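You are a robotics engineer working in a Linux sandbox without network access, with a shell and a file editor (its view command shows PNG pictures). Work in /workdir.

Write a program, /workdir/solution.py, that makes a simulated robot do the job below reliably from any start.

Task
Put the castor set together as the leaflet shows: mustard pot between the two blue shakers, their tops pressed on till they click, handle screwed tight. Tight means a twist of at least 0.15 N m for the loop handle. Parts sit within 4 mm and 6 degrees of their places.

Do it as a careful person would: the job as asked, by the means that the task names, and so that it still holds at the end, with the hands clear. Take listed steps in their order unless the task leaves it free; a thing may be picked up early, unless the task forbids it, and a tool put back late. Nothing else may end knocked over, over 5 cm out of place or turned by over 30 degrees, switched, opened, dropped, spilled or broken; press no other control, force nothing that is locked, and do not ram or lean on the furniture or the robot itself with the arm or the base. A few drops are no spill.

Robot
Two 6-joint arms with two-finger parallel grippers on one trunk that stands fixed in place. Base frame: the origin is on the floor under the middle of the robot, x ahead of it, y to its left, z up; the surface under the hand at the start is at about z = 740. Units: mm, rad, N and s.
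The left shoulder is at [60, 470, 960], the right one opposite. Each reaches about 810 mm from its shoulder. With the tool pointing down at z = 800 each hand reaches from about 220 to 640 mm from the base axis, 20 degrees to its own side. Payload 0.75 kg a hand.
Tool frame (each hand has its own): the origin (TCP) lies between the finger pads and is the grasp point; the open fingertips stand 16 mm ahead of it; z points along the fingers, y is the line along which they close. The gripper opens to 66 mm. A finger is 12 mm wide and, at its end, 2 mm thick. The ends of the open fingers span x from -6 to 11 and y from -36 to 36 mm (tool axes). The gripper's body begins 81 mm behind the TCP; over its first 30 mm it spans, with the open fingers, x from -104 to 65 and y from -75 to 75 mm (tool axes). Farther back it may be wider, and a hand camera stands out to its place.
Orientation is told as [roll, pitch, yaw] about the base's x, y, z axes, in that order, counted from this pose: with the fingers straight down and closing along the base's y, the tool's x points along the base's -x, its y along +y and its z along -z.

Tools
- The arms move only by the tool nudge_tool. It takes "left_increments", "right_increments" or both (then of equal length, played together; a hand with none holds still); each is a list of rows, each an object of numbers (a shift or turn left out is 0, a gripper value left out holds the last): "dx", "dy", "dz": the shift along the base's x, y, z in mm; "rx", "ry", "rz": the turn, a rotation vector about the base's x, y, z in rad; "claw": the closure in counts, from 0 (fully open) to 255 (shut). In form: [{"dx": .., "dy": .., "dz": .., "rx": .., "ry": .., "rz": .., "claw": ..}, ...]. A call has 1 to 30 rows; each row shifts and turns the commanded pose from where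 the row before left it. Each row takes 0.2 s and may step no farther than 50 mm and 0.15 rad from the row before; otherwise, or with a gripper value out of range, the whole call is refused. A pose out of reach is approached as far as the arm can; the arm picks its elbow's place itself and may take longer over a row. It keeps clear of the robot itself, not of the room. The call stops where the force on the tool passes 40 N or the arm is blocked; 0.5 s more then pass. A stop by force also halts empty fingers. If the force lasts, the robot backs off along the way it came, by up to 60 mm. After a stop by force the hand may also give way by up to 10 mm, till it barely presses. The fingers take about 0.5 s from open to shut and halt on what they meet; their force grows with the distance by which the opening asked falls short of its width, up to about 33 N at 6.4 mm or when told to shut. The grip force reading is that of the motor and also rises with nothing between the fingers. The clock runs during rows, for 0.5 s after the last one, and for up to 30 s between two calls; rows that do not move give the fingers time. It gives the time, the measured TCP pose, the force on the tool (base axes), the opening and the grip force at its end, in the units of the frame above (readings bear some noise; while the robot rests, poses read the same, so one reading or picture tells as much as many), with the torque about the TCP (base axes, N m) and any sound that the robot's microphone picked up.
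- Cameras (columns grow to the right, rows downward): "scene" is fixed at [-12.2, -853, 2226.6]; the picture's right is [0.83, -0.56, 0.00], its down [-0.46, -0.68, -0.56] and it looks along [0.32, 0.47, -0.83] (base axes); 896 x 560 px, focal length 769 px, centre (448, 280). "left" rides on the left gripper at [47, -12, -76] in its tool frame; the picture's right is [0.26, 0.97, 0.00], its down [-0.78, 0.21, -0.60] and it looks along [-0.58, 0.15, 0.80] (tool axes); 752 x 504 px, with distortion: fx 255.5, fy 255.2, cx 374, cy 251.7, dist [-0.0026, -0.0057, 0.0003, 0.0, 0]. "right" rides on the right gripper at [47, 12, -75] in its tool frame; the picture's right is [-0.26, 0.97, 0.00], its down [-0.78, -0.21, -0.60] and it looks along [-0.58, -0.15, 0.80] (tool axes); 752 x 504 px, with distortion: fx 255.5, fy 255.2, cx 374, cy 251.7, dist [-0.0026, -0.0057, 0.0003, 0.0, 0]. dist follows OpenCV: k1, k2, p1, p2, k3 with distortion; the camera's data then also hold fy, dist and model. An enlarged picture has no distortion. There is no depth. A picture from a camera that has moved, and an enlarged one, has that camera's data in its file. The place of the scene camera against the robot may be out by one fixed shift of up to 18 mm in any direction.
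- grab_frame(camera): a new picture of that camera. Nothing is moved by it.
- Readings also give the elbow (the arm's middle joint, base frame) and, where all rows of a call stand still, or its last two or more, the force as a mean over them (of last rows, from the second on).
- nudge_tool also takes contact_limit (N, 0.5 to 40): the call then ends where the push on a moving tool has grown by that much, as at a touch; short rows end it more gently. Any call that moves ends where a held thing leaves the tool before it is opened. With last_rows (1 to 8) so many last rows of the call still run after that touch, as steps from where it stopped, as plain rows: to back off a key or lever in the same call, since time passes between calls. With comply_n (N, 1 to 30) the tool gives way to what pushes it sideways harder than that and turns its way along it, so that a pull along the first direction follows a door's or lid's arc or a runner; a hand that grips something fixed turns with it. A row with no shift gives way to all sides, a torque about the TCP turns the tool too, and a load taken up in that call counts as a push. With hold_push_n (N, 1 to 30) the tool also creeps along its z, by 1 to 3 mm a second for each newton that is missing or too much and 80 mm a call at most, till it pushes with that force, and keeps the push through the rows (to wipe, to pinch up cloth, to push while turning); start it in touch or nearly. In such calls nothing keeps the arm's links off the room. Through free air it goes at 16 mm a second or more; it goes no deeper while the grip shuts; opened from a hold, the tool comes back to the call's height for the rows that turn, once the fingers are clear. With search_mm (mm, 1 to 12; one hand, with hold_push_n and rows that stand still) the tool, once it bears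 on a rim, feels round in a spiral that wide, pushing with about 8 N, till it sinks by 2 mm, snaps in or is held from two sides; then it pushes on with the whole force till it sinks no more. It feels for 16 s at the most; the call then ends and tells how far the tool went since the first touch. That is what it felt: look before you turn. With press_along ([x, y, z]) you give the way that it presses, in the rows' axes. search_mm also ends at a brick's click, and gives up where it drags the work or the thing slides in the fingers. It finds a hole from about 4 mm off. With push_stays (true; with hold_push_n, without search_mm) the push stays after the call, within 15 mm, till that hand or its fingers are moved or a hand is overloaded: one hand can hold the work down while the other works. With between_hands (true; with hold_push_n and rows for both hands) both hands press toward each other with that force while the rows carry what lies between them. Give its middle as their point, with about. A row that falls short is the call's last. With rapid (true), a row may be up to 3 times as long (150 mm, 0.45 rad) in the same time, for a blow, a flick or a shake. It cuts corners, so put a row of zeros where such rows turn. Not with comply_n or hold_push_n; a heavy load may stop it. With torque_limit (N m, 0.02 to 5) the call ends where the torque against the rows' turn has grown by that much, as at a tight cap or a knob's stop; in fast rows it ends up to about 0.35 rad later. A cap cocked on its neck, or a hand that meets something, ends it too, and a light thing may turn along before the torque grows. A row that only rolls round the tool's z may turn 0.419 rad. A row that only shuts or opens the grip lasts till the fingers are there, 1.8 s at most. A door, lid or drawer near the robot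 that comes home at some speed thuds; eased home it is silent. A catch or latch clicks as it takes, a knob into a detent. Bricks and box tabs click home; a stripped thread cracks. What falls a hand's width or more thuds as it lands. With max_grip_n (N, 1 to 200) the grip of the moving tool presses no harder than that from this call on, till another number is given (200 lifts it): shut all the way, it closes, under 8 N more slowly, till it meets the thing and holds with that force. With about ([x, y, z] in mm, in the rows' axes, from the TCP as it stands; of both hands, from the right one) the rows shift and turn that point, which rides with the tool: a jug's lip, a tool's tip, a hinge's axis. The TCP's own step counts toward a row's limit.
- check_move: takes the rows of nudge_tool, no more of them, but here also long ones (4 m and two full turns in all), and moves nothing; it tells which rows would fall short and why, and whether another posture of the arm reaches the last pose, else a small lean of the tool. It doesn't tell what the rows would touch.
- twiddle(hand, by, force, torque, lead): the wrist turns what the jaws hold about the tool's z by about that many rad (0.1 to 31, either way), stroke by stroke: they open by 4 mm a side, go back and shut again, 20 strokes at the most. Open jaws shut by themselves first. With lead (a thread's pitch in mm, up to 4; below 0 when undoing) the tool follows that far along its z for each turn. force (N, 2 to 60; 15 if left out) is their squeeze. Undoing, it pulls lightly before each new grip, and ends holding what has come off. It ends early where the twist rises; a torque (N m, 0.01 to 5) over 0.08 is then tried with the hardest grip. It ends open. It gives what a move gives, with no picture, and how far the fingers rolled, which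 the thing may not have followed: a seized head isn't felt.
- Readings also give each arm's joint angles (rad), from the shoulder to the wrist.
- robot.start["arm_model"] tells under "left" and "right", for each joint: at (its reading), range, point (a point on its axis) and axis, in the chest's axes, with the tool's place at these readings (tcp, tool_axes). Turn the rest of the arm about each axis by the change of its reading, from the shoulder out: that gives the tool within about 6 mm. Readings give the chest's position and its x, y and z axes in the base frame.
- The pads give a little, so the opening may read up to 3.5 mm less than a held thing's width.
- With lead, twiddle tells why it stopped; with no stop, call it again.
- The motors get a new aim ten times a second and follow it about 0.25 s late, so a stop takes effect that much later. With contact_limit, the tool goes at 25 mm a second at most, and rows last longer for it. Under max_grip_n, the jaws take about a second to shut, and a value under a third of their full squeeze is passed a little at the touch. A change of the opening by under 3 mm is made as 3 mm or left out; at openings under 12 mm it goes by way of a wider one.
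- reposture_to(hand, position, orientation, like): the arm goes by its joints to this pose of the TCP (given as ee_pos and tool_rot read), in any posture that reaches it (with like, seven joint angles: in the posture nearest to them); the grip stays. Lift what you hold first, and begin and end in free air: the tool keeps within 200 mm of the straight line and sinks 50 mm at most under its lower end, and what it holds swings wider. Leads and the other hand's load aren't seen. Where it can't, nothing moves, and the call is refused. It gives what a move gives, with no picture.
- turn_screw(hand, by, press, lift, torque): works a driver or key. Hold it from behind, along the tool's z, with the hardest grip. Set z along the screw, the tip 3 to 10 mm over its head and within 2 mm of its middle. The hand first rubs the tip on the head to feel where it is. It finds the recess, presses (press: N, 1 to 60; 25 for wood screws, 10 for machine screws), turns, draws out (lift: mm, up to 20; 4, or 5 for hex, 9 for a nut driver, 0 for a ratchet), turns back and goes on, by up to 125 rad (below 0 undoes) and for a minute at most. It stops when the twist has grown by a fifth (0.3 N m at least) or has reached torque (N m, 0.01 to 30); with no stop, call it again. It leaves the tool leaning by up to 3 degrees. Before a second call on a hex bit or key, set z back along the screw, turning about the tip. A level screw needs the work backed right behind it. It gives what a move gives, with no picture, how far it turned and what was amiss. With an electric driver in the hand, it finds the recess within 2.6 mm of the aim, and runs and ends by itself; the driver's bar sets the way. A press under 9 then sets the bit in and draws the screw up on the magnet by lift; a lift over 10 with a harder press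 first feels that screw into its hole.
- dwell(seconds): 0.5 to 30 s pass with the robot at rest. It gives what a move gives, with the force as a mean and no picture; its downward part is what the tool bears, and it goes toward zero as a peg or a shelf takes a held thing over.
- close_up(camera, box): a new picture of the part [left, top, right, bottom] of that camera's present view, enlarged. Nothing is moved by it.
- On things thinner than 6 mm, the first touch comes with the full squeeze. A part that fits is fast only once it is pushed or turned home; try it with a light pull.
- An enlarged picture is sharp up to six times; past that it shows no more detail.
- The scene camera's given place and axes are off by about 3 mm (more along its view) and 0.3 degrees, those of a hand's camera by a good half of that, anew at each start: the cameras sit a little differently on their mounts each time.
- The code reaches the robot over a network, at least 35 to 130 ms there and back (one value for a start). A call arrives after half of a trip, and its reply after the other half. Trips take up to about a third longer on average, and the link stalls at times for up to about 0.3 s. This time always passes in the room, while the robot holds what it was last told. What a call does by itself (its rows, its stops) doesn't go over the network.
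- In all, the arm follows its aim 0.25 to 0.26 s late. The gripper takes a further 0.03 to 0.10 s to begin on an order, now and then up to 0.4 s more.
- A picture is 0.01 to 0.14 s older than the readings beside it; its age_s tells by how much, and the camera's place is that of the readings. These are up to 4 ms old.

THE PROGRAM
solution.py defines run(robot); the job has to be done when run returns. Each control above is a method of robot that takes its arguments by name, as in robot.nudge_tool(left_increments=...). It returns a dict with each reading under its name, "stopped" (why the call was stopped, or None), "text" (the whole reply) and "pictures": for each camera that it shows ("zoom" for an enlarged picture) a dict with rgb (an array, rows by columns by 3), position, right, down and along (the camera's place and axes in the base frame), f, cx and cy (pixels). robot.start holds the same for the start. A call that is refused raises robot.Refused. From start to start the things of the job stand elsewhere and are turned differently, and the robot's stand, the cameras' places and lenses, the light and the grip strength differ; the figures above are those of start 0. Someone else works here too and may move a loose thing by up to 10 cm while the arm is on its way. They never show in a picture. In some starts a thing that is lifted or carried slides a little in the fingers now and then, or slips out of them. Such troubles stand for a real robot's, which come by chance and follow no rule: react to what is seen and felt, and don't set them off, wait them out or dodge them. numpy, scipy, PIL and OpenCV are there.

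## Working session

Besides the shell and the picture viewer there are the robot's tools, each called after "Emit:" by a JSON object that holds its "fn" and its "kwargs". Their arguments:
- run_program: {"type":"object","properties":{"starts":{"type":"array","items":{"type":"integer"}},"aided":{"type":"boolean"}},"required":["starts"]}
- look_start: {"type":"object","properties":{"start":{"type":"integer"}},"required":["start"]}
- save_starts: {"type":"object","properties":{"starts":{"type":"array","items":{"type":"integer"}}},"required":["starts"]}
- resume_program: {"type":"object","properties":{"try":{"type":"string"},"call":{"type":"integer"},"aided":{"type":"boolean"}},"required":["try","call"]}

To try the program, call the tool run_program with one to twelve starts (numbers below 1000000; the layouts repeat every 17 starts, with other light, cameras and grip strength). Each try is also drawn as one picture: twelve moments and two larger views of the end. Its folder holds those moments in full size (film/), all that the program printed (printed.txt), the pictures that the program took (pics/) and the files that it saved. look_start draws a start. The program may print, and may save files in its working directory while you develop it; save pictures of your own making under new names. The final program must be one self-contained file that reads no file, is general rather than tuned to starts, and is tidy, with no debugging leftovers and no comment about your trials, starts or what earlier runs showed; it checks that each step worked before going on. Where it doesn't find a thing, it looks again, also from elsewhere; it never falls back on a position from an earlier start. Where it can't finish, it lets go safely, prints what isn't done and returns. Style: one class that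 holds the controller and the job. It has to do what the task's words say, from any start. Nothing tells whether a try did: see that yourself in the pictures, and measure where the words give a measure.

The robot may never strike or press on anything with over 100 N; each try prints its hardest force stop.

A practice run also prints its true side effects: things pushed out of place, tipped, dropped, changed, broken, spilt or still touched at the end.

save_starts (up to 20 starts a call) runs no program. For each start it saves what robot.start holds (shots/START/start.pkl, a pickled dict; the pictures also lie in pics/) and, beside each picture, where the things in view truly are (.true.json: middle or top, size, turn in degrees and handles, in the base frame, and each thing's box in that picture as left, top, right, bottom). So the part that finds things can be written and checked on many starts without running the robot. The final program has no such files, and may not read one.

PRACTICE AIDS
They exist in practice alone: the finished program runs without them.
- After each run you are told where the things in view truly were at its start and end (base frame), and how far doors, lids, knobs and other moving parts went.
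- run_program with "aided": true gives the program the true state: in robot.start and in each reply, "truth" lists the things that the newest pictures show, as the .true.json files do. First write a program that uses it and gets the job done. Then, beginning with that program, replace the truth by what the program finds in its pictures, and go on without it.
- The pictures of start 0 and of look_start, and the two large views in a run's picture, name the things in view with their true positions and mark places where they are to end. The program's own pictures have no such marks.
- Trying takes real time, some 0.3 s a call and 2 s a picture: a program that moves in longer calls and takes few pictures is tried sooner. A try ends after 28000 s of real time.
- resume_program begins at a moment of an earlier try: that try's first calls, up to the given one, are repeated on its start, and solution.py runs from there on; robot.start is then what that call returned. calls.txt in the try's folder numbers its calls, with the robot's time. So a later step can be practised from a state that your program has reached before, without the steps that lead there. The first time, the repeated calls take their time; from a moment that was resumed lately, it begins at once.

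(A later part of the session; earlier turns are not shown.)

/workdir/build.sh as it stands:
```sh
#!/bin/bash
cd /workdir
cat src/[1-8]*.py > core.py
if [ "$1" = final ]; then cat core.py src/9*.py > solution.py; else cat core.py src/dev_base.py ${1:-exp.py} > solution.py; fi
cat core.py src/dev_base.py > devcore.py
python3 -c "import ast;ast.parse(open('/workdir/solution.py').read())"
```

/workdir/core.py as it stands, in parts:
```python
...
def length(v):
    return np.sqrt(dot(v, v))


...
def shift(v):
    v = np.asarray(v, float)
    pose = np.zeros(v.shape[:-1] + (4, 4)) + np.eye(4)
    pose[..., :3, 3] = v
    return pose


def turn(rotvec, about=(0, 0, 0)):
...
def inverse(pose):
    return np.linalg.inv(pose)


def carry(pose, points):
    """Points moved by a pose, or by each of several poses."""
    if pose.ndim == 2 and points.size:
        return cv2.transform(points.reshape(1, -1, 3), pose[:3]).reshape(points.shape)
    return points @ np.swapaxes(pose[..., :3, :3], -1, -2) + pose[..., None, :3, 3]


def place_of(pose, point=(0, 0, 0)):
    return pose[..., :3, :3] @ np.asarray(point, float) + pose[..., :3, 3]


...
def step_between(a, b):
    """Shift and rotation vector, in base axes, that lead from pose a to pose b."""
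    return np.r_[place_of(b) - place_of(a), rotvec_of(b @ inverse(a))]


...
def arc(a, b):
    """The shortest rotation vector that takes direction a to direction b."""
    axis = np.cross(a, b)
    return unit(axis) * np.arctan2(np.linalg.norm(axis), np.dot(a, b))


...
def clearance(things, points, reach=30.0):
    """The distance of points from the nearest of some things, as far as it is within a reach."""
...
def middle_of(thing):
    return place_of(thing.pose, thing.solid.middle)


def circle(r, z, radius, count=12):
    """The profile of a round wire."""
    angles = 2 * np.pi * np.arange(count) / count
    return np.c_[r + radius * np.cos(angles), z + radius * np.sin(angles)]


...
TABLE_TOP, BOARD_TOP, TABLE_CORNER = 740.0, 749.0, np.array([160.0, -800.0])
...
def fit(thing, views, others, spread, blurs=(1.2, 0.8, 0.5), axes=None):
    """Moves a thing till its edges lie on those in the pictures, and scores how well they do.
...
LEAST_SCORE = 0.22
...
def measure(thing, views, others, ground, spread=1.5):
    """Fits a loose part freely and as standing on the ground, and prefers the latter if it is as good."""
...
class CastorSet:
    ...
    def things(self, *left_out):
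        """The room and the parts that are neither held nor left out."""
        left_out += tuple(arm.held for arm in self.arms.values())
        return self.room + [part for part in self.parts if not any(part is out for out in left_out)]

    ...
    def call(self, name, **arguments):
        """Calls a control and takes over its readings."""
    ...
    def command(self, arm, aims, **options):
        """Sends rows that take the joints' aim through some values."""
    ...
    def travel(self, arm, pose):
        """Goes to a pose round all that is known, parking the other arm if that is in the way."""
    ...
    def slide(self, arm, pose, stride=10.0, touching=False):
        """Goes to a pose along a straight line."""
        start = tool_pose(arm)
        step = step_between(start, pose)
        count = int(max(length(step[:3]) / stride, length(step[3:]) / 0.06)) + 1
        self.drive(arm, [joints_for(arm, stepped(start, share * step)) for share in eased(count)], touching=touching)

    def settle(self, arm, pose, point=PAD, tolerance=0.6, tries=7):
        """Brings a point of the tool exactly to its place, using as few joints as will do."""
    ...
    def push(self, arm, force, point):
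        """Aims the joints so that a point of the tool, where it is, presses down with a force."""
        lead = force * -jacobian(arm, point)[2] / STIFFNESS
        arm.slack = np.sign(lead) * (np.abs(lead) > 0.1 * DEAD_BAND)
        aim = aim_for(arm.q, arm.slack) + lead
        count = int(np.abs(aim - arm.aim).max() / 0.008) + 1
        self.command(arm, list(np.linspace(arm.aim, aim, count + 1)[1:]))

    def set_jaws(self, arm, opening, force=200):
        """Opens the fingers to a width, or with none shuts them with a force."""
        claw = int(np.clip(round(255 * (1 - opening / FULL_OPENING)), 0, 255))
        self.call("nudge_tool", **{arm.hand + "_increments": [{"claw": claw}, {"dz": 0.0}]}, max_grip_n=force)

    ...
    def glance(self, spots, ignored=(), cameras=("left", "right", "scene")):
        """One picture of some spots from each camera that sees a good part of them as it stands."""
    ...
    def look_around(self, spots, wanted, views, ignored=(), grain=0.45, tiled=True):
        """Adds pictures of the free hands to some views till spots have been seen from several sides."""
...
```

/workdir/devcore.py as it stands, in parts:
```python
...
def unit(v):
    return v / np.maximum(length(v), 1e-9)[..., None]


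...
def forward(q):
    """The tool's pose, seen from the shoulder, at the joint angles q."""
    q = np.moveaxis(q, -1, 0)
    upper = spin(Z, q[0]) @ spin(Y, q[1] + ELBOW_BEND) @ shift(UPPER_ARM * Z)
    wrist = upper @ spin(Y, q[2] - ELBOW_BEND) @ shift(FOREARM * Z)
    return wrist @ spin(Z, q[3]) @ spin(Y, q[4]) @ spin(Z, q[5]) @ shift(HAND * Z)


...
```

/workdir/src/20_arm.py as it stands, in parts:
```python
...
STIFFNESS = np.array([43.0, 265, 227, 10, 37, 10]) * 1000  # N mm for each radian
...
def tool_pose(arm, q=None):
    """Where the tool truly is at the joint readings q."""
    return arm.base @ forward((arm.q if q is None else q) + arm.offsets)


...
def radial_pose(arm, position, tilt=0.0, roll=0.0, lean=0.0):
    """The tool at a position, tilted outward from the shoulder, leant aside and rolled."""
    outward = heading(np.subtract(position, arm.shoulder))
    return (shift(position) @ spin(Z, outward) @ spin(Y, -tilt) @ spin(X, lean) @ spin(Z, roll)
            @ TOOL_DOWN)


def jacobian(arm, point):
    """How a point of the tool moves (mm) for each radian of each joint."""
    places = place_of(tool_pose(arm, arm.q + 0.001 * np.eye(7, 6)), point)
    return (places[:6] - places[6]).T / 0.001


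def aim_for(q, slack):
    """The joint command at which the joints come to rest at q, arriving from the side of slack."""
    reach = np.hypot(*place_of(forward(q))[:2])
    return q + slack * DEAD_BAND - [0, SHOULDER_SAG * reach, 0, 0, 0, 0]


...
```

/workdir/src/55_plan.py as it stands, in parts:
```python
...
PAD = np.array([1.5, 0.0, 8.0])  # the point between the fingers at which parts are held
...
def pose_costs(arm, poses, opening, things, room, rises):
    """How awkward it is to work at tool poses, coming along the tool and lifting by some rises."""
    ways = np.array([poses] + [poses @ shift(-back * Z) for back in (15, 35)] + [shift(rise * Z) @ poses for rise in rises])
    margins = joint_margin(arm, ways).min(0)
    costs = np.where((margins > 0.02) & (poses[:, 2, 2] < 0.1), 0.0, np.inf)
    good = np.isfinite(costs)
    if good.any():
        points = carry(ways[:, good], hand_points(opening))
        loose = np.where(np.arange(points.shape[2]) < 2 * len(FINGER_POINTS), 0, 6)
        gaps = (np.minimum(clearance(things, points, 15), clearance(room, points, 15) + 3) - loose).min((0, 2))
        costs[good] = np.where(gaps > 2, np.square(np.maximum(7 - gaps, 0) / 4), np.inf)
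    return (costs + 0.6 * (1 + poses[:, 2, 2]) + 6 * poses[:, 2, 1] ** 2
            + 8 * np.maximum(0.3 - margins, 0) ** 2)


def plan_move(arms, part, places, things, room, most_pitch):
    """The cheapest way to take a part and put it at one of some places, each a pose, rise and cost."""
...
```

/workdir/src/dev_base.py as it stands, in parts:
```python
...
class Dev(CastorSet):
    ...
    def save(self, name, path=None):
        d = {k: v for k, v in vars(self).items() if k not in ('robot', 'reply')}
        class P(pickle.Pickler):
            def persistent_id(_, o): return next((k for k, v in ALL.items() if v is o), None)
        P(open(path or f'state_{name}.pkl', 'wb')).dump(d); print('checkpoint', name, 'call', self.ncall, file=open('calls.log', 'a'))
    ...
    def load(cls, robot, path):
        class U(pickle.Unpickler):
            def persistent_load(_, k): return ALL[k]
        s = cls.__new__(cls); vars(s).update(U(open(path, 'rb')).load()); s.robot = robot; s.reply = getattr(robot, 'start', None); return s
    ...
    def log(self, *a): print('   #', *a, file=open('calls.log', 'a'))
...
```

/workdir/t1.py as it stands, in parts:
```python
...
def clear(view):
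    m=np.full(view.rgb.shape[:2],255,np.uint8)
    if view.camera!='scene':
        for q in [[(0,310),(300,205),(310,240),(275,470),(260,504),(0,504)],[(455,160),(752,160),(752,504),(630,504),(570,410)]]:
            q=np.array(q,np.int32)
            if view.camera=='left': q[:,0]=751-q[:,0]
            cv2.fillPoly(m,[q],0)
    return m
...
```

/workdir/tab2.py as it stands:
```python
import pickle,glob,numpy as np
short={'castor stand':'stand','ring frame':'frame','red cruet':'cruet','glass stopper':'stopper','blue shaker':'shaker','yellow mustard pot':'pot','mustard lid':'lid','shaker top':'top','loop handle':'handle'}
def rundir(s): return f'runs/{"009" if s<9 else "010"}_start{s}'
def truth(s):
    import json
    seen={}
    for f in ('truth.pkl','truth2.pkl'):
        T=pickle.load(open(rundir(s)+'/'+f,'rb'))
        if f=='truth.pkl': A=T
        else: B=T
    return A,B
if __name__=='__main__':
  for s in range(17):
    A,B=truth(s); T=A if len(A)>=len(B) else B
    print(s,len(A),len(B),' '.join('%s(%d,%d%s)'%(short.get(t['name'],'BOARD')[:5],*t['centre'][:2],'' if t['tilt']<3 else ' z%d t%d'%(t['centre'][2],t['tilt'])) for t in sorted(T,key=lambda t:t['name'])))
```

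```bash
cd /workdir
cat > src/70_handle.py <<'E'
    # ------------------------------------------------------------ handling parts

    def take(self, plan):
        """Looks at a part once more, grips it and lifts it."""
        arm, part = plan.arm, plan.part
        back = 26 - carry(inverse(plan.grasp), part.solid.hull)[:, 2].min()
        self.set_jaws(arm, plan.width + 12)
        self.travel(arm, part.pose @ plan.grasp @ shift(-back * Z))
        before = part.pose
        measure(part, self.glance(carry(part.pose, part.solid.hull), [part]), self.things(part), self.ground, 1.0)
        self.log("before grasp", part.kind, round(part.score, 2), step_between(before, part.pose)[:3])
        if part.score < LEAST_SCORE:
            raise RuntimeError(f"the {part.kind} is no longer where it was")
        pose = part.pose @ plan.grasp
        self.settle(arm, pose @ shift(-(back - 5) * Z), tolerance=1.5, tries=3)
        self.slide(arm, pose @ shift(-4 * Z))
        self.log("settled", self.settle(arm, pose, tolerance=0.8), step_between(tool_pose(arm), pose)[:3])
        self.set_jaws(arm, 0)
        if not -6 < arm.opening - plan.width < 4:
            raise RuntimeError(f"the fingers did not get the {part.kind}")
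        grip = inverse(tool_pose(arm)) @ part.pose
        arm.grip = shift(-place_of(inverse(plan.grasp) @ inverse(grip), PAD)[1] * 0 * Y) @ grip
        arm.grip = shift(-place_of(grip, place_of(plan.grasp, PAD))[1] * Y) @ grip
        arm.held = part
        self.slide(arm, shift(25 * Z) @ tool_pose(arm))

    def compare(self, arm, host, views, spread):
        """Measures the held part in pictures that are first lined up on its host, if it has one."""
        part, others = arm.held, self.things(host) + [arm.held]
        if host:
            before = host.pose
            fit(host, views, others, spread * np.array([1, 1, 0.3, 0, 0, host.solid.turns[2]]))
            self.log("host", host.kind, round(host.score, 2), step_between(before, host.pose)[:3])
            if host.score < LEAST_SCORE:
                raise RuntimeError(f"the {host.kind} is no longer where it was")
            for view in views:
                axes = shift(middle_of(host) - place_of(view.pose)) @ view.pose
                seen = fit(Record(**vars(host)), [view], others, [0.7, 0.7, 0, 0, 0, 0], (0.8, 0.5, 0.4), axes)
                self.log("  view", view.camera, view.n, round(seen.score, 2), int(seen.evidence), step_between(host.pose, seen.pose)[:3])
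                if seen.score > 0.3 and seen.evidence > 40:
                    view.pose = host.pose @ inverse(seen.pose) @ view.pose
        tool = tool_pose(arm)
        fit(part, views, self.things(), spread * np.array([1, 0.5, 1.2, 0.015, 0.03, 0.01]), axes=tool @ shift(PAD))
        self.log("held", part.kind, round(part.score, 2), int(part.evidence), step_between(arm.grip, inverse(tool) @ part.pose)[:3],
                 np.degrees(step_between(arm.grip, inverse(tool) @ part.pose)[3:]))
        if part.score < LEAST_SCORE:
            raise RuntimeError(f"the {part.kind} is not in the fingers as it should be")
        arm.grip = inverse(tool) @ part.pose

    def tool_for(self, plan, place, height):
        """The tool's pose, near the planned one, at which the held part is at a height over a place."""
        pose = plan.put @ plan.arm.grip
        pose = turn(arc(pose[:3, 2], place[:3, 2])) @ pose
        return shift(place_of(place) + height * Z - place_of(pose)) @ pose @ inverse(plan.arm.grip)

    def lower(self, plan, place, height, force=3.0):
        """Lowers the held part to a height over a place or till it bears; tells how high it then is."""
        arm = plan.arm
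        self.slide(arm, self.tool_for(plan, place, height), stride=5, touching=True)
        for _ in range(4):
            now = arm.held.pose[2, 3] - place[2, 3]
            self.log("lower", round(height, 1), step_between(place, arm.held.pose)[:3])
            if now < height + 1.5:
                break
            self.push(arm, min(force, now - height), place_of(arm.grip))
            if arm.held.pose[2, 3] - place[2, 3] > now - 0.4:
                break
        self.log("lowered", step_between(place, arm.held.pose)[:3])
        return arm.held.pose[2, 3] - place[2, 3]

    def let_go(self, arm, width):
        """Takes the push off, opens the fingers and draws them back till they are clear."""
        self.command(arm, [aim_for(arm.q, 0.5 * arm.slack)])
        part, arm.held = arm.held, None
        self.set_jaws(arm, width + 8)
        back = 24 - carry(arm.grip, part.solid.hull)[:, 2].min()
        self.slide(arm, tool_pose(arm) @ shift(-back * Z), stride=6)

    def set_down(self, plan):
        """Puts the held part on a free place."""
        arm, part = plan.arm, plan.part
        self.travel(arm, self.tool_for(plan, plan.place, 25))
        self.compare(arm, None, self.glance(carry(part.pose, part.solid.hull)), 1.5)
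        self.slide(arm, self.tool_for(plan, plan.place, 8))
        self.settle(arm, self.tool_for(plan, plan.place, 4), place_of(arm.grip), 1.0, 4)
        self.lower(plan, plan.place, -3, 2.0)
        self.let_go(arm, plan.width)
        before = part.pose
        measure(part, self.glance(carry(part.pose, part.solid.hull), [part]), self.things(part), self.ground)
        self.log("set down", round(part.score, 2), step_between(before, part.pose)[:3])

    def set_in(self, plan, seat):
        """Lines the held part up over its seat and lowers it into that, again if it lands on the rim."""
        arm, part, host = plan.arm, plan.part, seat.host

        def spots():
            rim = carry(host.pose @ seat.pose, np.c_[circle(0, 0, seat.rim), [seat.entry] * 12])
            return np.r_[carry(part.pose, part.solid.hull[::3]), rim, rim]

        self.travel(arm, self.tool_for(plan, host.pose @ seat.pose, seat.entry + 35))
        self.compare(arm, host, self.glance(spots(), [host]), 1.5)
        for _ in range(3):
            self.slide(arm, self.tool_for(plan, host.pose @ seat.pose, seat.entry + 8))
            views = self.look_around(spots(), 1.6, self.glance(spots(), [host]), [host], 0.3, tiled=False)
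            self.compare(arm, host, views, 0.8)
            place = host.pose @ seat.pose
            self.log("settled", self.settle(arm, self.tool_for(plan, place, seat.entry + 3), place_of(arm.grip), 0.5),
                     step_between(place, part.pose)[:3])
            if self.lower(plan, place, seat.entry - 6) < seat.entry - 3:
                return self.lower(plan, place, -2)
        raise RuntimeError(f"the {part.kind} does not go into its seat")

    # ------------------------------------------------------------ the job

    def free_place(self, part, radius):
        """A free spot on the table in front of the board that both arms reach well."""
        x, y = np.mgrid[240:460:10, -200:200:10].reshape(2, -1)
        spots = np.c_[x, y, 0 * x + TABLE_TOP]
        rings = np.concatenate([np.c_[circle(0, 0, share * radius, 24), [6] * 24] for share in (0.3, 0.65, 1)])
        gaps = clearance(self.things(part)[:2] + self.things(part)[3:], spots[:, None] + rings).min(1)
        reach = np.max([length((spots - arm.shoulder)[:, :2]) + 40 * (arm.side < 0) for arm in self.arms.values()], 0)
        return shift(spots[np.argmin(reach + 10 * np.maximum(15 - gaps, 0) + 3 * np.maximum(285 - x, 0))])

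    def plan(self, part, places, most_pitch=np.pi):
        plan = plan_move(self.arms.values(), part, places, self.things(part)[3:], self.room, most_pitch)
        if np.isfinite(plan.cost):
            self.log("plan", part.kind, plan.arm.hand, round(plan.cost, 2), "pitch", round(np.degrees(plan.pitch)), place_of(plan.place))
        return plan

E
sed -i '/place_of(inverse(plan.grasp) @ inverse(grip), PAD)/d' src/70_handle.py
sed -i 's/for back in (15, 35)\]/for back in (15, 35, 60)]/' src/55_plan.py
cat >> src/dev_base.py <<'E'
RES = dict(zip(range(17), [92, 93, 97, 94, 90, 93, 90, 85, 91, 95, 89, 89, 85, 98, 92, 95, 102]))
def layout(): return int(os.getcwd().split('start')[-1].split('_')[0]) % 17
E
cat > exp.py <<'E'
def run(robot):
    d=Dev.load(robot,f'/workdir/st/det{layout()}.pkl'); P={}
    for p in d.parts: P.setdefault(p.kind,[]).append(p)
    stand,frame=P['stand'][0],P['frame'][0]
    plan=d.plan(stand,[(d.free_place(stand,85),25,0)]); d.take(plan); d.set_down(plan)
    seat=Record(host=stand,pose=shift(42.2*Z),entry=35,rim=12)
    plan=d.plan(frame,[(stand.pose@seat.pose,70,0)]); d.take(plan); print(d.set_in(plan,seat)); d.let_go(plan.arm,plan.width)
    d.save('frame')
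E
./build.sh; cat > t13.py <<'E'
from det import *
for s in range(17):
    d=Dev.load(None,f'st/det{s}.pkl'); d.log=lambda *a:print(*a,end=' | '); P={p.kind:p for p in d.parts}; t0=time.time()
    plan=d.plan(P['stand'],[(d.free_place(P['stand'],85),25,0)]); P['stand'].pose=plan.place
    d.plan(P['frame'],[(plan.place@shift(42*Z),70,0)]); print(s,round(time.time()-t0,1))
E
python3 t13.py; rm -f calls.log
```

```text
plan stand left 0.07 pitch -20 [270. -20. 740.] | plan frame left -0.0 pitch 0 [270. -20. 782.] | 0 0.6
plan stand left 0.05 pitch 10 [290. -20. 740.] | plan frame left -0.0 pitch 0 [290. -20. 782.] | 1 0.7
plan stand right 0.04 pitch -10 [290. -20. 740.] | plan frame left -0.0 pitch 0 [290. -20. 782.] | 2 0.6
plan stand right 0.02 pitch -10 [290. -20. 740.] | plan frame left 0.07 pitch -20 [290. -20. 782.] | 3 0.5
plan stand right 0.02 pitch -10 [290. -20. 740.] | plan frame left 0.07 pitch -20 [290. -20. 782.] | 4 0.5
plan stand left 0.09 pitch -20 [270. -20. 740.] | plan frame left -0.0 pitch 0 [270. -20. 782.] | 5 0.5
plan stand left 0.02 pitch -10 [280. -20. 740.] | plan frame left -0.0 pitch 0 [280. -20. 782.] | 6 0.6
plan stand left 0.0 pitch 0 [290. -20. 740.] | plan frame left 0.02 pitch -10 [290. -20. 782.] | 7 0.5
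plan stand right 0.01 pitch 0 [290. -20. 740.] | plan frame left -0.0 pitch 0 [290. -20. 782.] | 8 0.6
plan stand left 0.02 pitch -10 [290. -20. 740.] | plan frame left -0.0 pitch 0 [290. -20. 782.] | 9 0.5
plan stand left 0.08 pitch -20 [290. -20. 740.] | plan frame left -0.0 pitch 0 [290. -20. 782.] | 10 0.5
plan stand left -0.0 pitch 0 [290. -20. 740.] | plan frame left -0.0 pitch 0 [290. -20. 782.] | 11 0.6
plan stand left 0.15 pitch -20 [290. -20. 740.] | plan frame left -0.0 pitch 0 [290. -20. 782.] | 12 0.5
plan stand right 0.11 pitch -20 [280. -20. 740.] | plan frame left -0.0 pitch 0 [280. -20. 782.] | 13 0.5
plan stand left 0.07 pitch -20 [290. -20. 740.] | plan frame left 0.0 pitch 0 [290. -20. 782.] | 14 0.5
plan stand right -0.0 pitch 0 [290. -20. 740.] | plan frame left 0.09 pitch -20 [290. -20. 782.] | 15 0.5
plan stand right 0.13 pitch -20 [260. -30. 740.] | plan frame left -0.0 pitch 0 [260. -30. 782.] | 16 0.5
```

Emit:
{"fn": "resume_program", "kwargs": {"try": "009_start2", "call": 97, "aided": true}}

```text
start 2: the program crashed; ended at 205 s after 16 calls; force stops 1, the hardest at 40 N; side effects: cs stand is still touched; picture: runs/011_start2/film.png
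truly, at the start (base frame, mm): castor stand middle [469.0, -32.0, 787.0], turned 11.0 degrees; ring frame middle [481.0, 180.0, 761.0], turned -95.0 degrees; red cruet middle [588.0, -397.0, 795.0], turned 62.0 degrees; glass stopper middle [647.0, -142.0, 769.0], turned -109.0 degrees; red cruet middle [663.0, -284.0, 795.0], turned -83.0 degrees; glass stopper middle [669.0, -219.0, 760.0], turned -147.0 degrees; blue shaker middle [531.0, -178.0, 786.0], turned -88.0 degrees; blue shaker middle [533.0, -248.0, 786.0], turned -88.0 degrees; yellow mustard pot middle [610.0, -326.0, 778.0], turned -88.0 degrees; mustard lid middle [466.0, -354.0, 765.0], turned -124.0 degrees; shaker top middle [461.0, -180.0, 760.0], turned -88.0 degrees; shaker top middle [463.0, -250.0, 760.0], turned -88.0 degrees; loop handle middle [517.0, 312.0, 805.0], turned -88.0 degrees; purple felt board middle [527.0, -33.0, 752.0], turned -88.0 degrees
truly, at the end (base frame, mm): castor stand middle [450.0, -35.0, 787.0], turned 0.0 degrees; ring frame middle [481.0, 180.0, 761.0], turned -95.0 degrees; red cruet middle [588.0, -397.0, 795.0], turned 62.0 degrees; glass stopper middle [647.0, -142.0, 769.0], turned -109.0 degrees; red cruet middle [663.0, -284.0, 795.0], turned -83.0 degrees; glass stopper middle [669.0, -219.0, 760.0], turned -147.0 degrees; blue shaker middle [531.0, -178.0, 786.0], turned -88.0 degrees; blue shaker middle [533.0, -248.0, 786.0], turned -88.0 degrees; yellow mustard pot middle [610.0, -326.0, 778.0], turned -88.0 degrees; mustard lid middle [466.0, -354.0, 765.0], turned -124.0 degrees; shaker top middle [461.0, -180.0, 760.0], turned -88.0 degrees; shaker top middle [463.0, -250.0, 760.0], turned -88.0 degrees; loop handle middle [517.0,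 312.0, 805.0], turned -88.0 degrees; purple felt board middle [527.0, -33.0, 752.0], turned -88.0 degrees; castor set leaflet middle [807.0, -89.0, 873.0], turned -87.0 degrees
Traceback (most recent call last):
  File "solution.py", line 1412, in run
    plan=d.plan(stand,[(d.free_place(stand,85),25,0)]); d.take(plan); d.set_down(plan)
                                                                      ~~~~~~~~~~^^^^^^
  File "solution.py", line 1326, in set_down
    self.travel(arm, self.tool_for(plan, plan.place, 25))
    ~~~~~~~~~~~^^^^^^^^^^^^^^^^^^^^^^^^^^^^^^^^^^^^^^^^^^
  File "solution.py", line 1037, in travel
    self.swing(arm, corners, 0.9 if arm.held else 1.3)
    ~~~~~~~~~~^^^^^^^^^^^^^^^^^^^^^^^^^^^^^^^^^^^^^^^^
  File "solution.py", line 1023, in swing
    self.drive(arm, path)
    ~~~~~~~~~~^^^^^^^^^^^
  File "solution.py", line 1012, in drive
    self.command(arm, aims[1:])
    ~~~~~~~~~~~~^^^^^^^^^^^^^^^
  File "solution.py", line 1002, in command
    raise RuntimeError(f"the {arm.hand} arm was stopped: {reply['stopped']}")
RuntimeError: the right arm was stopped: stopped in row 7 (right hand): the force on the tool passed its limit at 40 N (the readings are from after the stop); the commanded pose is now the measured one
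```

```bash
cd /workdir; cut -c1-260 runs/011_start2/calls.log; ls runs/011_start2/film | head -20; grep -n "contact_force" runs/011_start2/calls.txt | head -3; tail -3 runs/011_start2/calls.txt | cut -c1-400
```

```text
   # plan stand right 0.04 pitch -10 [290. -20. 740.]
98 nudge_tool {'right_increments': 2, 'max_grip_n': 200} 187.1 [ 296.88 -506.87 1023.68] F [10.1, -1.7, 3.8] T [0.09, 0.12, 0.06] w 20.1 0.1 
99 nudge_tool {'right_increments': 22} 192.1 [464.52 -38.77 856.3 ] F [-14.7, -15.5, 0.3] T [-0.3, 0.22, -0.04] w 20.1 0.0 
100 close_up {'camera': 'right', 'box': [175, 0, 571, 265]} 
101 close_up {'camera': 'scene', 'box': [350, 231, 512, 332]} 
   # before grasp stand 0.54 [0.5  0.45 0.05]
102 nudge_tool {'right_increments': 1} 193.4 [461.51 -35.87 846.17] F [2.3, 1.8, 4.5] T [-0.26, 0.16, 0.0] w 20.1 0.0 
103 nudge_tool {'right_increments': 4} 194.8 [466.51 -31.31 817.64] F [-14.0, -15.0, 2.1] T [-0.19, 0.26, 0.02] w 20.1 0.1 
104 nudge_tool {'right_increments': 1} 195.7 [464.46 -30.29 811.31] F [2.7, 3.1, 3.9] T [-0.22, 0.16, 0.05] w 20.1 0.1 
105 nudge_tool {'right_increments': 1} 196.5 [465.67 -31.4  810.12] F [0.1, 0.1, 4.3] T [-0.17, 0.3, 0.05] w 20.1 0.0 
106 nudge_tool {'right_increments': 1} 197.3 [465.37 -30.89 810.32] F [-11.1, -12.2, 1.6] T [-0.16, 0.03, 0.03] w 20.1 0.0 
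107 nudge_tool {'right_increments': 1} 198.1 [467.18 -30.09 814.1 ] F [-13.6, -14.4, 0.4] T [0.27, -0.15, -0.02] w 20.1 0.0 
108 nudge_tool {'right_increments': 1} 198.9 [466.18 -29.9  814.01] F [-11.3, -11.9, 0.9] T [0.16, -0.27, 0.07] w 20.1 0.1 
109 nudge_tool {'right_increments': 1} 199.8 [466.1  -29.9  815.83] F [-13.1, -13.6, 2.1] T [0.27, -0.17, -0.06] w 20.1 0.1 
110 nudge_tool {'right_increments': 1} 200.7 [467.69 -29.29 814.5 ] F [3.9, 4.0, 4.9] T [-0.22, 0.27, 0.01] w 20.1 0.1 
   # settled 2.4041189987025158 [-1.65 -1.28 -1.98]
111 nudge_tool {'right_increments': 2, 'max_grip_n': 200} 201.9 [467.3  -29.6  813.81] F [-2.5, -2.6, 3.6] T [0.19, 0.06, 0.08] w 7.5 29.5 
112 nudge_tool {'right_increments': 3} 203.1 [462.93 -33.84 817.94] F [-4.0, -2.9, -16.5] T [0.22, -0.31, 0.01] w 7.5 30.1 
113 nudge_tool {'right_increments': 30} 205.1 [448.75 -32.45 814.12] F [-1.5, -0.9, 0.6] T [-0.33, 0.14, -0.05] w 7.5 29.8 stopped in row 7 (right hand): the force on the tool passed its limit at 40 N (the readings are from after the stop); the commanded pose 
00_0s.png
01_17s.png
02_32s.png
03_44s.png
04_60s.png
05_75s.png
06_107s.png
07_125s.png
08_144s.png
09_168s.png
10_187s.png
11_205s.png
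111 201.9 s nudge_tool
112 203.1 s nudge_tool
113 205.1 s nudge_tool
```

```bash
cd /workdir; cat > exp.py <<'E'
def run(robot):
    d=Dev.load(robot,f'/workdir/st/det{layout()}.pkl'); P={p.kind:p for p in d.parts}
    a=d.arms['right']; data=[]
    for pos in ([290,-20,860],[440,-60,880]):
        d.travel(a,radial_pose(a,pos,0,.3)); a0=a.aim.copy(); q0=a.q.copy(); s0=a.slack.copy(); rec=[]
        step=np.array([1,5,2.5,2,1,2])/1000
        for sgn in [1]*12+[0]*3+[-1]*16+[0]*3+[1]*12+[-1]*3+[1]*5:
            if sgn: d.command(a,[a.aim+sgn*step])
            else: d.call('dwell',seconds=2)
            rec.append(np.r_[1000*(a.aim-a0),1000*(a.q-q0),d.reply['right_contact_force'],d.reply['right_ft_torque']])
        data.append((q0,s0,np.array(rec))); a.slack=np.ones(6); a.aim=aim_for(a.q,a.slack)
    pickle.dump(data,open('hyst.pkl','wb'))
    stand=P['stand']; plan=d.plan(stand,[(d.free_place(stand,85),25,0)])
    d.set_jaws(a,20); pose=stand.pose@plan.grasp; d.travel(a,shift(40*Z)@pose); d.slide(a,pose); d.settle(a,pose); d.set_jaws(a,0)
    lead=-jacobian(a,PAD)[2]/STIFFNESS
    for sgn in [-1]*13+[1]*13:
        d.command(a,[a.aim+sgn*lead*3]); print(place_of(tool_pose(a)),d.reply['right_contact_force'])
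    d.set_jaws(a,30); d.slide(a,shift(50*Z)@tool_pose(a))
E
./build.sh
```

```text
(no output)
```

Emit:
{"fn": "resume_program", "kwargs": {"try": "009_start2", "call": 97}}

```text
start 2: the program ran to its end; ended at 340 s after 149 calls; force stops 0; side effects: none; picture: runs/012_start2/film.png
truly, at the start (base frame, mm): castor stand middle [469.0, -32.0, 787.0], turned 11.0 degrees; ring frame middle [481.0, 180.0, 761.0], turned -95.0 degrees; red cruet middle [588.0, -397.0, 795.0], turned 62.0 degrees; glass stopper middle [647.0, -142.0, 769.0], turned -109.0 degrees; red cruet middle [663.0, -284.0, 795.0], turned -83.0 degrees; glass stopper middle [669.0, -219.0, 760.0], turned -147.0 degrees; blue shaker middle [531.0, -178.0, 786.0], turned -88.0 degrees; blue shaker middle [533.0, -248.0, 786.0], turned -88.0 degrees; yellow mustard pot middle [610.0, -326.0, 778.0], turned -88.0 degrees; mustard lid middle [466.0, -354.0, 765.0], turned -124.0 degrees; shaker top middle [461.0, -180.0, 760.0], turned -88.0 degrees; shaker top middle [463.0, -250.0, 760.0], turned -88.0 degrees; loop handle middle [517.0, 312.0, 805.0], turned -88.0 degrees; purple felt board middle [527.0, -33.0, 752.0], turned -88.0 degrees
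truly, at the end (base frame, mm): castor stand middle [468.0, -30.0, 787.0], turned 11.0 degrees; ring frame middle [481.0, 180.0, 761.0], turned -95.0 degrees; red cruet middle [588.0, -397.0, 795.0], turned 62.0 degrees; glass stopper middle [647.0, -142.0, 769.0], turned -109.0 degrees; red cruet middle [663.0, -284.0, 795.0], turned -83.0 degrees; glass stopper middle [669.0, -219.0, 760.0], turned -147.0 degrees; blue shaker middle [531.0, -178.0, 786.0], turned -88.0 degrees; blue shaker middle [533.0, -248.0, 786.0], turned -88.0 degrees; yellow mustard pot middle [610.0, -326.0, 778.0], turned -88.0 degrees; mustard lid middle [466.0, -354.0, 765.0], turned -124.0 degrees; shaker top middle [461.0, -180.0, 760.0], turned -88.0 degrees; shaker top middle [463.0, -250.0, 760.0], turned -88.0 degrees; purple felt board middle [527.0, -33.0, 752.0], turned -88.0 degrees; castor set leaflet middle [807.0, -89.0, 873.0], turned -87.0 degrees
[466.21 -30.31 812.88] [-11.3, -13.8, -0.8]
[466.11 -30.31 812.98] [-17.1, -19.4, -4.9]
[466.91 -29.6  812.66] [2.5, 2.6, -0.4]
[466.91 -28.39 813.15] [-5.0, -4.8, -7.1]
[467.42 -27.29 814.53] [-14.6, -16.5, -11.2]
[467.82 -26.79 815.52] [-11.6, -11.9, -11.0]
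[469.32 -24.07 818.07] [3.1, 1.8, -10.1]
[470.02 -22.47 819.24] [-8.1, -7.8, -13.7]
[470.32 -21.66 820.33] [-6.0, -5.6, -16.1]
[471.73 -20.56 822.  ] [-2.2, -3.3, -16.5]
[472.12 -19.65 822.58] [3.0, 2.4, -18.2]
[473.23 -18.44 823.56] [4.0, 5.2, -20.1]
[474.63 -16.93 827.02] [4.3, 4.6, -21.7]
[474.73 -16.83 827.42] [5.5, 4.0, -19.2]
[473.43 -18.04 825.65] [-0.4, -0.8, -18.4]
[473.32 -18.14 825.85] [7.1, 8.6, -15.1]
[472.93 -19.55 823.77] [9.8, 10.4, -13.5]
[472.63 -20.45 823.39] [12.2, 12.6, -11.0]
[469.91 -22.06 819.52] [10.5, 12.0, -10.7]
[469.32 -23.47 819.15] [5.7, 6.9, -10.0]
[468.72 -24.28 818.77] [-2.2, -2.8, -8.4]
[467.32 -26.29 816.91] [-7.0, -7.2, -8.3]
[466.72 -26.79 815.83] [-5.9, -5.1, -5.4]
[465.91 -28.1  812.95] [-1.0, -1.5, -1.9]
[465.91 -28.1  812.85] [-5.2, -5.8, -2.3]
[466.01 -28.1  812.75] [10.1, 10.7, 5.1]
```

```bash
cd /workdir; python3 - <<'E'
from devcore import *
D=pickle.load(open('runs/012_start2/hyst.pkl','rb'))
im=np.full((760,1800,3),255,np.uint8)
for k,(q0,s0,R) in enumerate(D):
    print(q0,s0)
    for j in range(6):
        x,y=R[:,j],R[:,6+j]; st=[1,5,2.5,2,1,2][j]; sc=270/(17*st)
        P=np.c_[300*j+15+(x+4.5*st)*sc, 380*k+300-(y+2*st)*sc].astype(np.int32)
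        cv2.polylines(im,[P],False,(200,0,0),1,cv2.LINE_AA)
        for i,p in enumerate(P): cv2.circle(im,tuple(p.tolist()),2,(0,0,255) if i in(12,13,14,31,32,33) else (0,0,0),-1)
        cv2.putText(im,'j%d step %.1f mrad'%(j,st),(300*j+10,380*k+20),0,.5,(0,0,0))
cv2.imwrite('v/a.png',im)
print((D[0][2][:,:6]-D[0][2][:,6:12])[[5,11,12,14,24,30,31,33,44,45,48,53]].round(1))
print((D[1][2][:,:6]-D[1][2][:,6:12])[[5,11,12,14,24,30,31,33,44,45,48,53]].round(1))
E
```

```text
[ 1.09  0.63  1.31  0.01  1.19 -0.36] [ 1.  1. -1.  1. -1. -1.]
[ 0.82  0.82  0.88  0.    1.41 -0.36] [-1.  1. -1. -1.  1. -1.]
[[  0.1   1.8   8.6  -3.7   5.3   7. ]
 [  0.3   1.8  10.8   2.2   1.4  11.8]
 [ -0.8   1.    8.1   2.9   3.   10.4]
 [ -1.5  -0.6   6.5   1.4   2.9   4.2]
 [ -5.5 -40.7   4.3  -1.    0.4   2.3]
 [ -5.3 -43.5   0.4  -0.9  -0.1  -0.9]
 [ -3.9 -40.7   2.1  -2.9   0.    0.2]
 [ -4.5 -38.3   6.   -0.   -1.9  -0.4]
 [ -0.5   1.3   9.1  -2.9   5.    5.8]
 [  0.2   3.3   6.2  -1.    6.    7.5]
 [ -2.6 -13.4  10.6  -5.8  -6.9   3.1]
 [ -1.6  -1.   13.1  -1.1  -2.1   6.8]]
[[  4.9 -11.6  22.5   1.5 -11.8   4.5]
 [  4.2  -6.8  25.9   2.8  -8.7   4.9]
 [  3.5  -9.2  27.4   2.9 -10.8   4.1]
 [  3.6 -10.9  26.1   1.  -11.7   4.4]
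 [ -1.4 -52.8  26.4   3.  -13.6  -4.2]
 [ -0.5 -50.2  26.9   0.6 -13.9  -3.7]
 [ -0.2 -48.5  24.9   1.2 -12.1  -3.5]
 [  0.3 -45.1  21.8   0.5 -10.6  -5. ]
 [  3.5 -11.3  24.5   4.1 -13.    6.9]
 [  3.7  -8.9  26.2   2.5 -10.7   3.7]
 [  0.4 -25.7  25.6  -1.3 -19.1  -3.1]
 [  3.6 -13.1  29.6   3.8 -15.1   5.6]]
```

View /workdir/v/a.png

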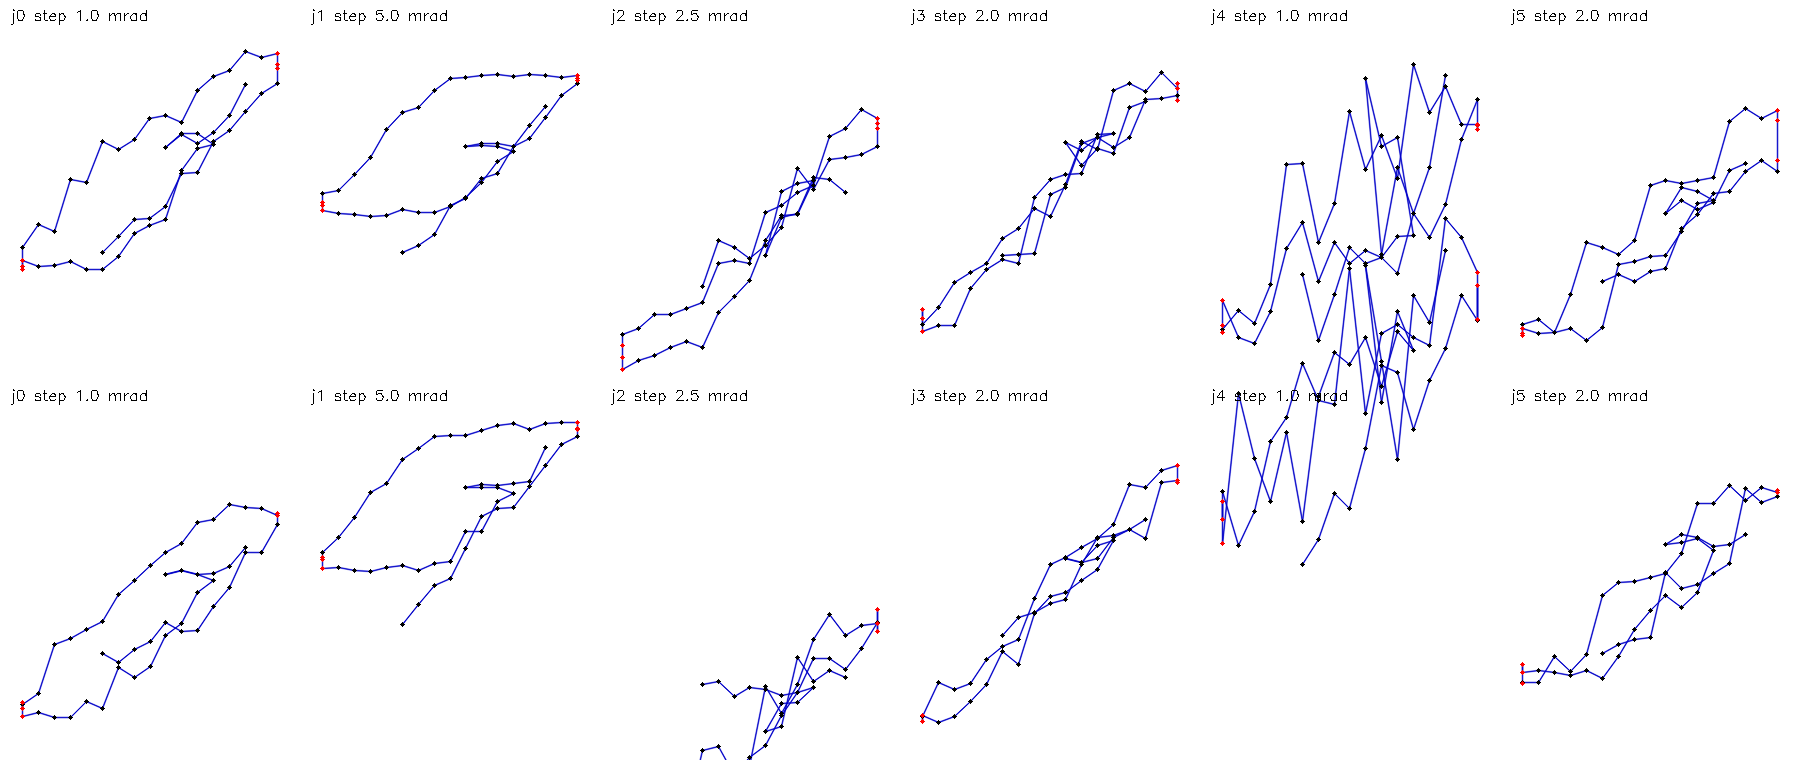

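```bash
cd /workdir; python3 - <<'E'
from devcore import *
D=pickle.load(open('runs/012_start2/hyst.pkl','rb'))
for q0,s0,R in D:
    print('cmd j1 | dq1 dq2 dq4 | pitch | radial z | Frad Fz | tau1 tau2 tau4')
    for r in R[:33]:
        q=q0+r[6:12]/1000; P=forward(q); p=place_of(P); u=unit(p*[1,1,0]); F=r[12:15]; T=r[15:18]
        Q=forward(q+.001*np.eye(7,6)); J=np.array([step_between(Q[6],Q[i]) for i in range(6)])/.001
        tau=J[:,:3]@F/1000+J[:,3:]@T
        print(int(r[1]),'|',r[[7,8,10]].round(1),'| %.1f | %.1f %.1f | %.1f %.1f |'%(r[[7,8,10]].sum(),np.hypot(*p[:2]),p[2],F@u,F[2]),tau.round(2))
    break
E
```

```text
cmd j1 | dq1 dq2 dq4 | pitch | radial z | Frad Fz | tau1 tau2 tau4
5 | [ 5.  -2.9 -0.4] | 1.7 | 509.1 -99.0 | -9.0 1.5 | [-0.02  0.05  2.26 -0.12  1.72 -0.06]
10 | [ 7.3  4.3 -4.5] | 7.0 | 507.4 -102.2 | -10.6 1.0 | [-0.34  0.31  2.73 -0.15  1.85 -0.04]
15 | [10.8  3.3 -1.7] | 12.4 | 506.8 -103.7 | 1.1 3.9 | [-0.18 -1.8  -1.15 -0.11  0.06 -0.04]
20 | [19.7  1.5  1.3] | 22.5 | 505.9 -107.7 | -7.3 2.8 | [-0.44 -0.86  1.26 -0.28  1.22 -0.02]
25 | [22.1  3.6  0.3] | 26.0 | 505.1 -109.5 | 1.3 4.1 | [-0.22 -2.22 -1.54 -0.06 -0.25 -0.02]
30 | [28.2  6.4  0.7] | 35.2 | 503.5 -113.3 | -0.8 4.0 | [ 0.18 -2.17 -1.09  0.11 -0.08  0.02]
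35 | [29.7 15.7 -0.3] | 45.0 | 500.6 -116.6 | -0.8 4.0 | [-0.29 -1.84 -0.76 -0.17  0.25 -0.02]
40 | [38.3 12.3  3.5] | 54.1 | 499.9 -120.0 | -0.7 3.6 | [-0.25 -1.69 -0.71 -0.11  0.19 -0.04]
45 | [40.8 17.1  2. ] | 59.8 | 498.4 -122.5 | 2.4 5.6 | [-0.2  -2.83 -2.   -0.1  -0.18 -0.04]
50 | [47.3 17.4  4. ] | 68.7 | 497.1 -125.8 | -1.4 3.5 | [-0.61 -1.73 -0.63 -0.13  0.15  0.02]
55 | [54.4 17.8  8.1] | 80.4 | 495.2 -129.4 | -7.2 2.5 | [-0.79 -0.56  1.44 -0.33  1.21 -0.04]
60 | [58.2 19.2 10.6] | 88.0 | 493.8 -131.6 | 1.9 4.2 | [-0.41 -2.32 -1.69 -0.13 -0.31 -0.01]
60 | [59.  21.9  9. ] | 89.9 | 493.1 -132.7 | -0.1 4.2 | [-0.09 -2.05 -1.05 -0.06  0.08 -0.04]
60 | [59.7 22.9  8.8] | 91.4 | 492.8 -133.3 | -3.0 3.1 | [-0.08 -1.12  0.19 -0.18  0.65 -0.08]
60 | [60.6 23.5  9.1] | 93.2 | 492.4 -133.9 | -3.1 2.6 | [-0.26 -0.91  0.31 -0.22  0.61 -0.06]
55 | [59.9 24.9  9.1] | 93.9 | 492.0 -133.9 | -9.0 0.6 | [ 0.07  0.82  2.71 -0.1   1.71  0.02]
50 | [60.6 22.1 11.5] | 94.2 | 492.4 -133.5 | -10.1 0.5 | [-0.43  1.11  3.18 -0.14  2.02  0.03]
45 | [60.9 20.7  9.8] | 91.4 | 493.1 -133.3 | -5.5 0.8 | [0.24 0.65 1.91 0.18 1.42 0.07]
40 | [60.3 13.  12.8] | 86.2 | 495.1 -131.0 | -9.3 -2.1 | [0.07 2.03 3.33 0.07 1.59 0.04]
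35 | [60.9 11.9  5.7] | 78.4 | 496.8 -131.1 | 2.0 -3.6 | [ 0.22  1.56  0.33  0.17 -0.4   0.04]
30 | [60.6  9.8  8.3] | 78.8 | 496.9 -130.4 | -5.6 -4.9 | [0.55 2.96 2.89 0.17 0.85 0.01]
25 | [59.9  8.8  6.2] | 74.9 | 497.8 -129.8 | 4.8 -4.0 | [-0.05  1.71 -0.17  0.05 -0.66  0.03]
20 | [59.8  0.7  9.9] | 70.4 | 499.7 -127.6 | 0.2 -6.0 | [-0.11  2.78  1.33  0.02 -0.29  0.04]
15 | [56.   1.2  4.1] | 61.3 | 501.2 -125.9 | 12.4 -4.5 | [-0.18  0.97 -2.52  0.06 -2.24  0.07]
10 | [50.7  0.7  1.6] | 53.0 | 502.5 -123.1 | 12.0 -5.0 | [ 0.5   1.34 -2.19  0.27 -2.12  0.02]
5 | [49.2 -5.3  6.6] | 50.4 | 503.6 -120.7 | 0.3 -8.3 | [ 0.58  3.86  1.86  0.28 -0.39  0.05]
0 | [43.7 -6.3  6.5] | 44.0 | 504.5 -117.7 | 4.2 -6.1 | [ 0.24  2.8   0.55  0.19 -0.65  0.05]
-5 | [35.  -7.4 -1. ] | 26.6 | 507.4 -113.0 | 13.2 -4.6 | [ 0.2   1.1  -2.61  0.18 -2.38  0.04]
-10 | [29.4 -7.3 -3.5] | 18.6 | 508.5 -110.2 | 11.8 -4.5 | [ 0.03  1.28 -2.12  0.06 -2.05  0.02]
-15 | [24.4 -9.5 -2.7] | 12.2 | 509.6 -107.0 | 12.5 -4.3 | [ 0.29  1.15 -2.37  0.22 -2.19  0.07]
-20 | [ 23.5 -10.4  -3.9] | 9.2 | 510.2 -106.3 | 1.6 -7.2 | [ 0.24  3.55  1.58  0.17 -0.26  0.07]
-20 | [ 20.7 -12.1  -4. ] | 4.5 | 511.0 -104.4 | 4.2 -6.3 | [ 0.73  2.87  0.58  0.34 -0.73  0.04]
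-20 | [ 19.6 -14.1  -3.6] | 2.0 | 511.6 -103.3 | 5.4 -6.0 | [ 0.5   2.58  0.1   0.3  -1.    0.03]
```

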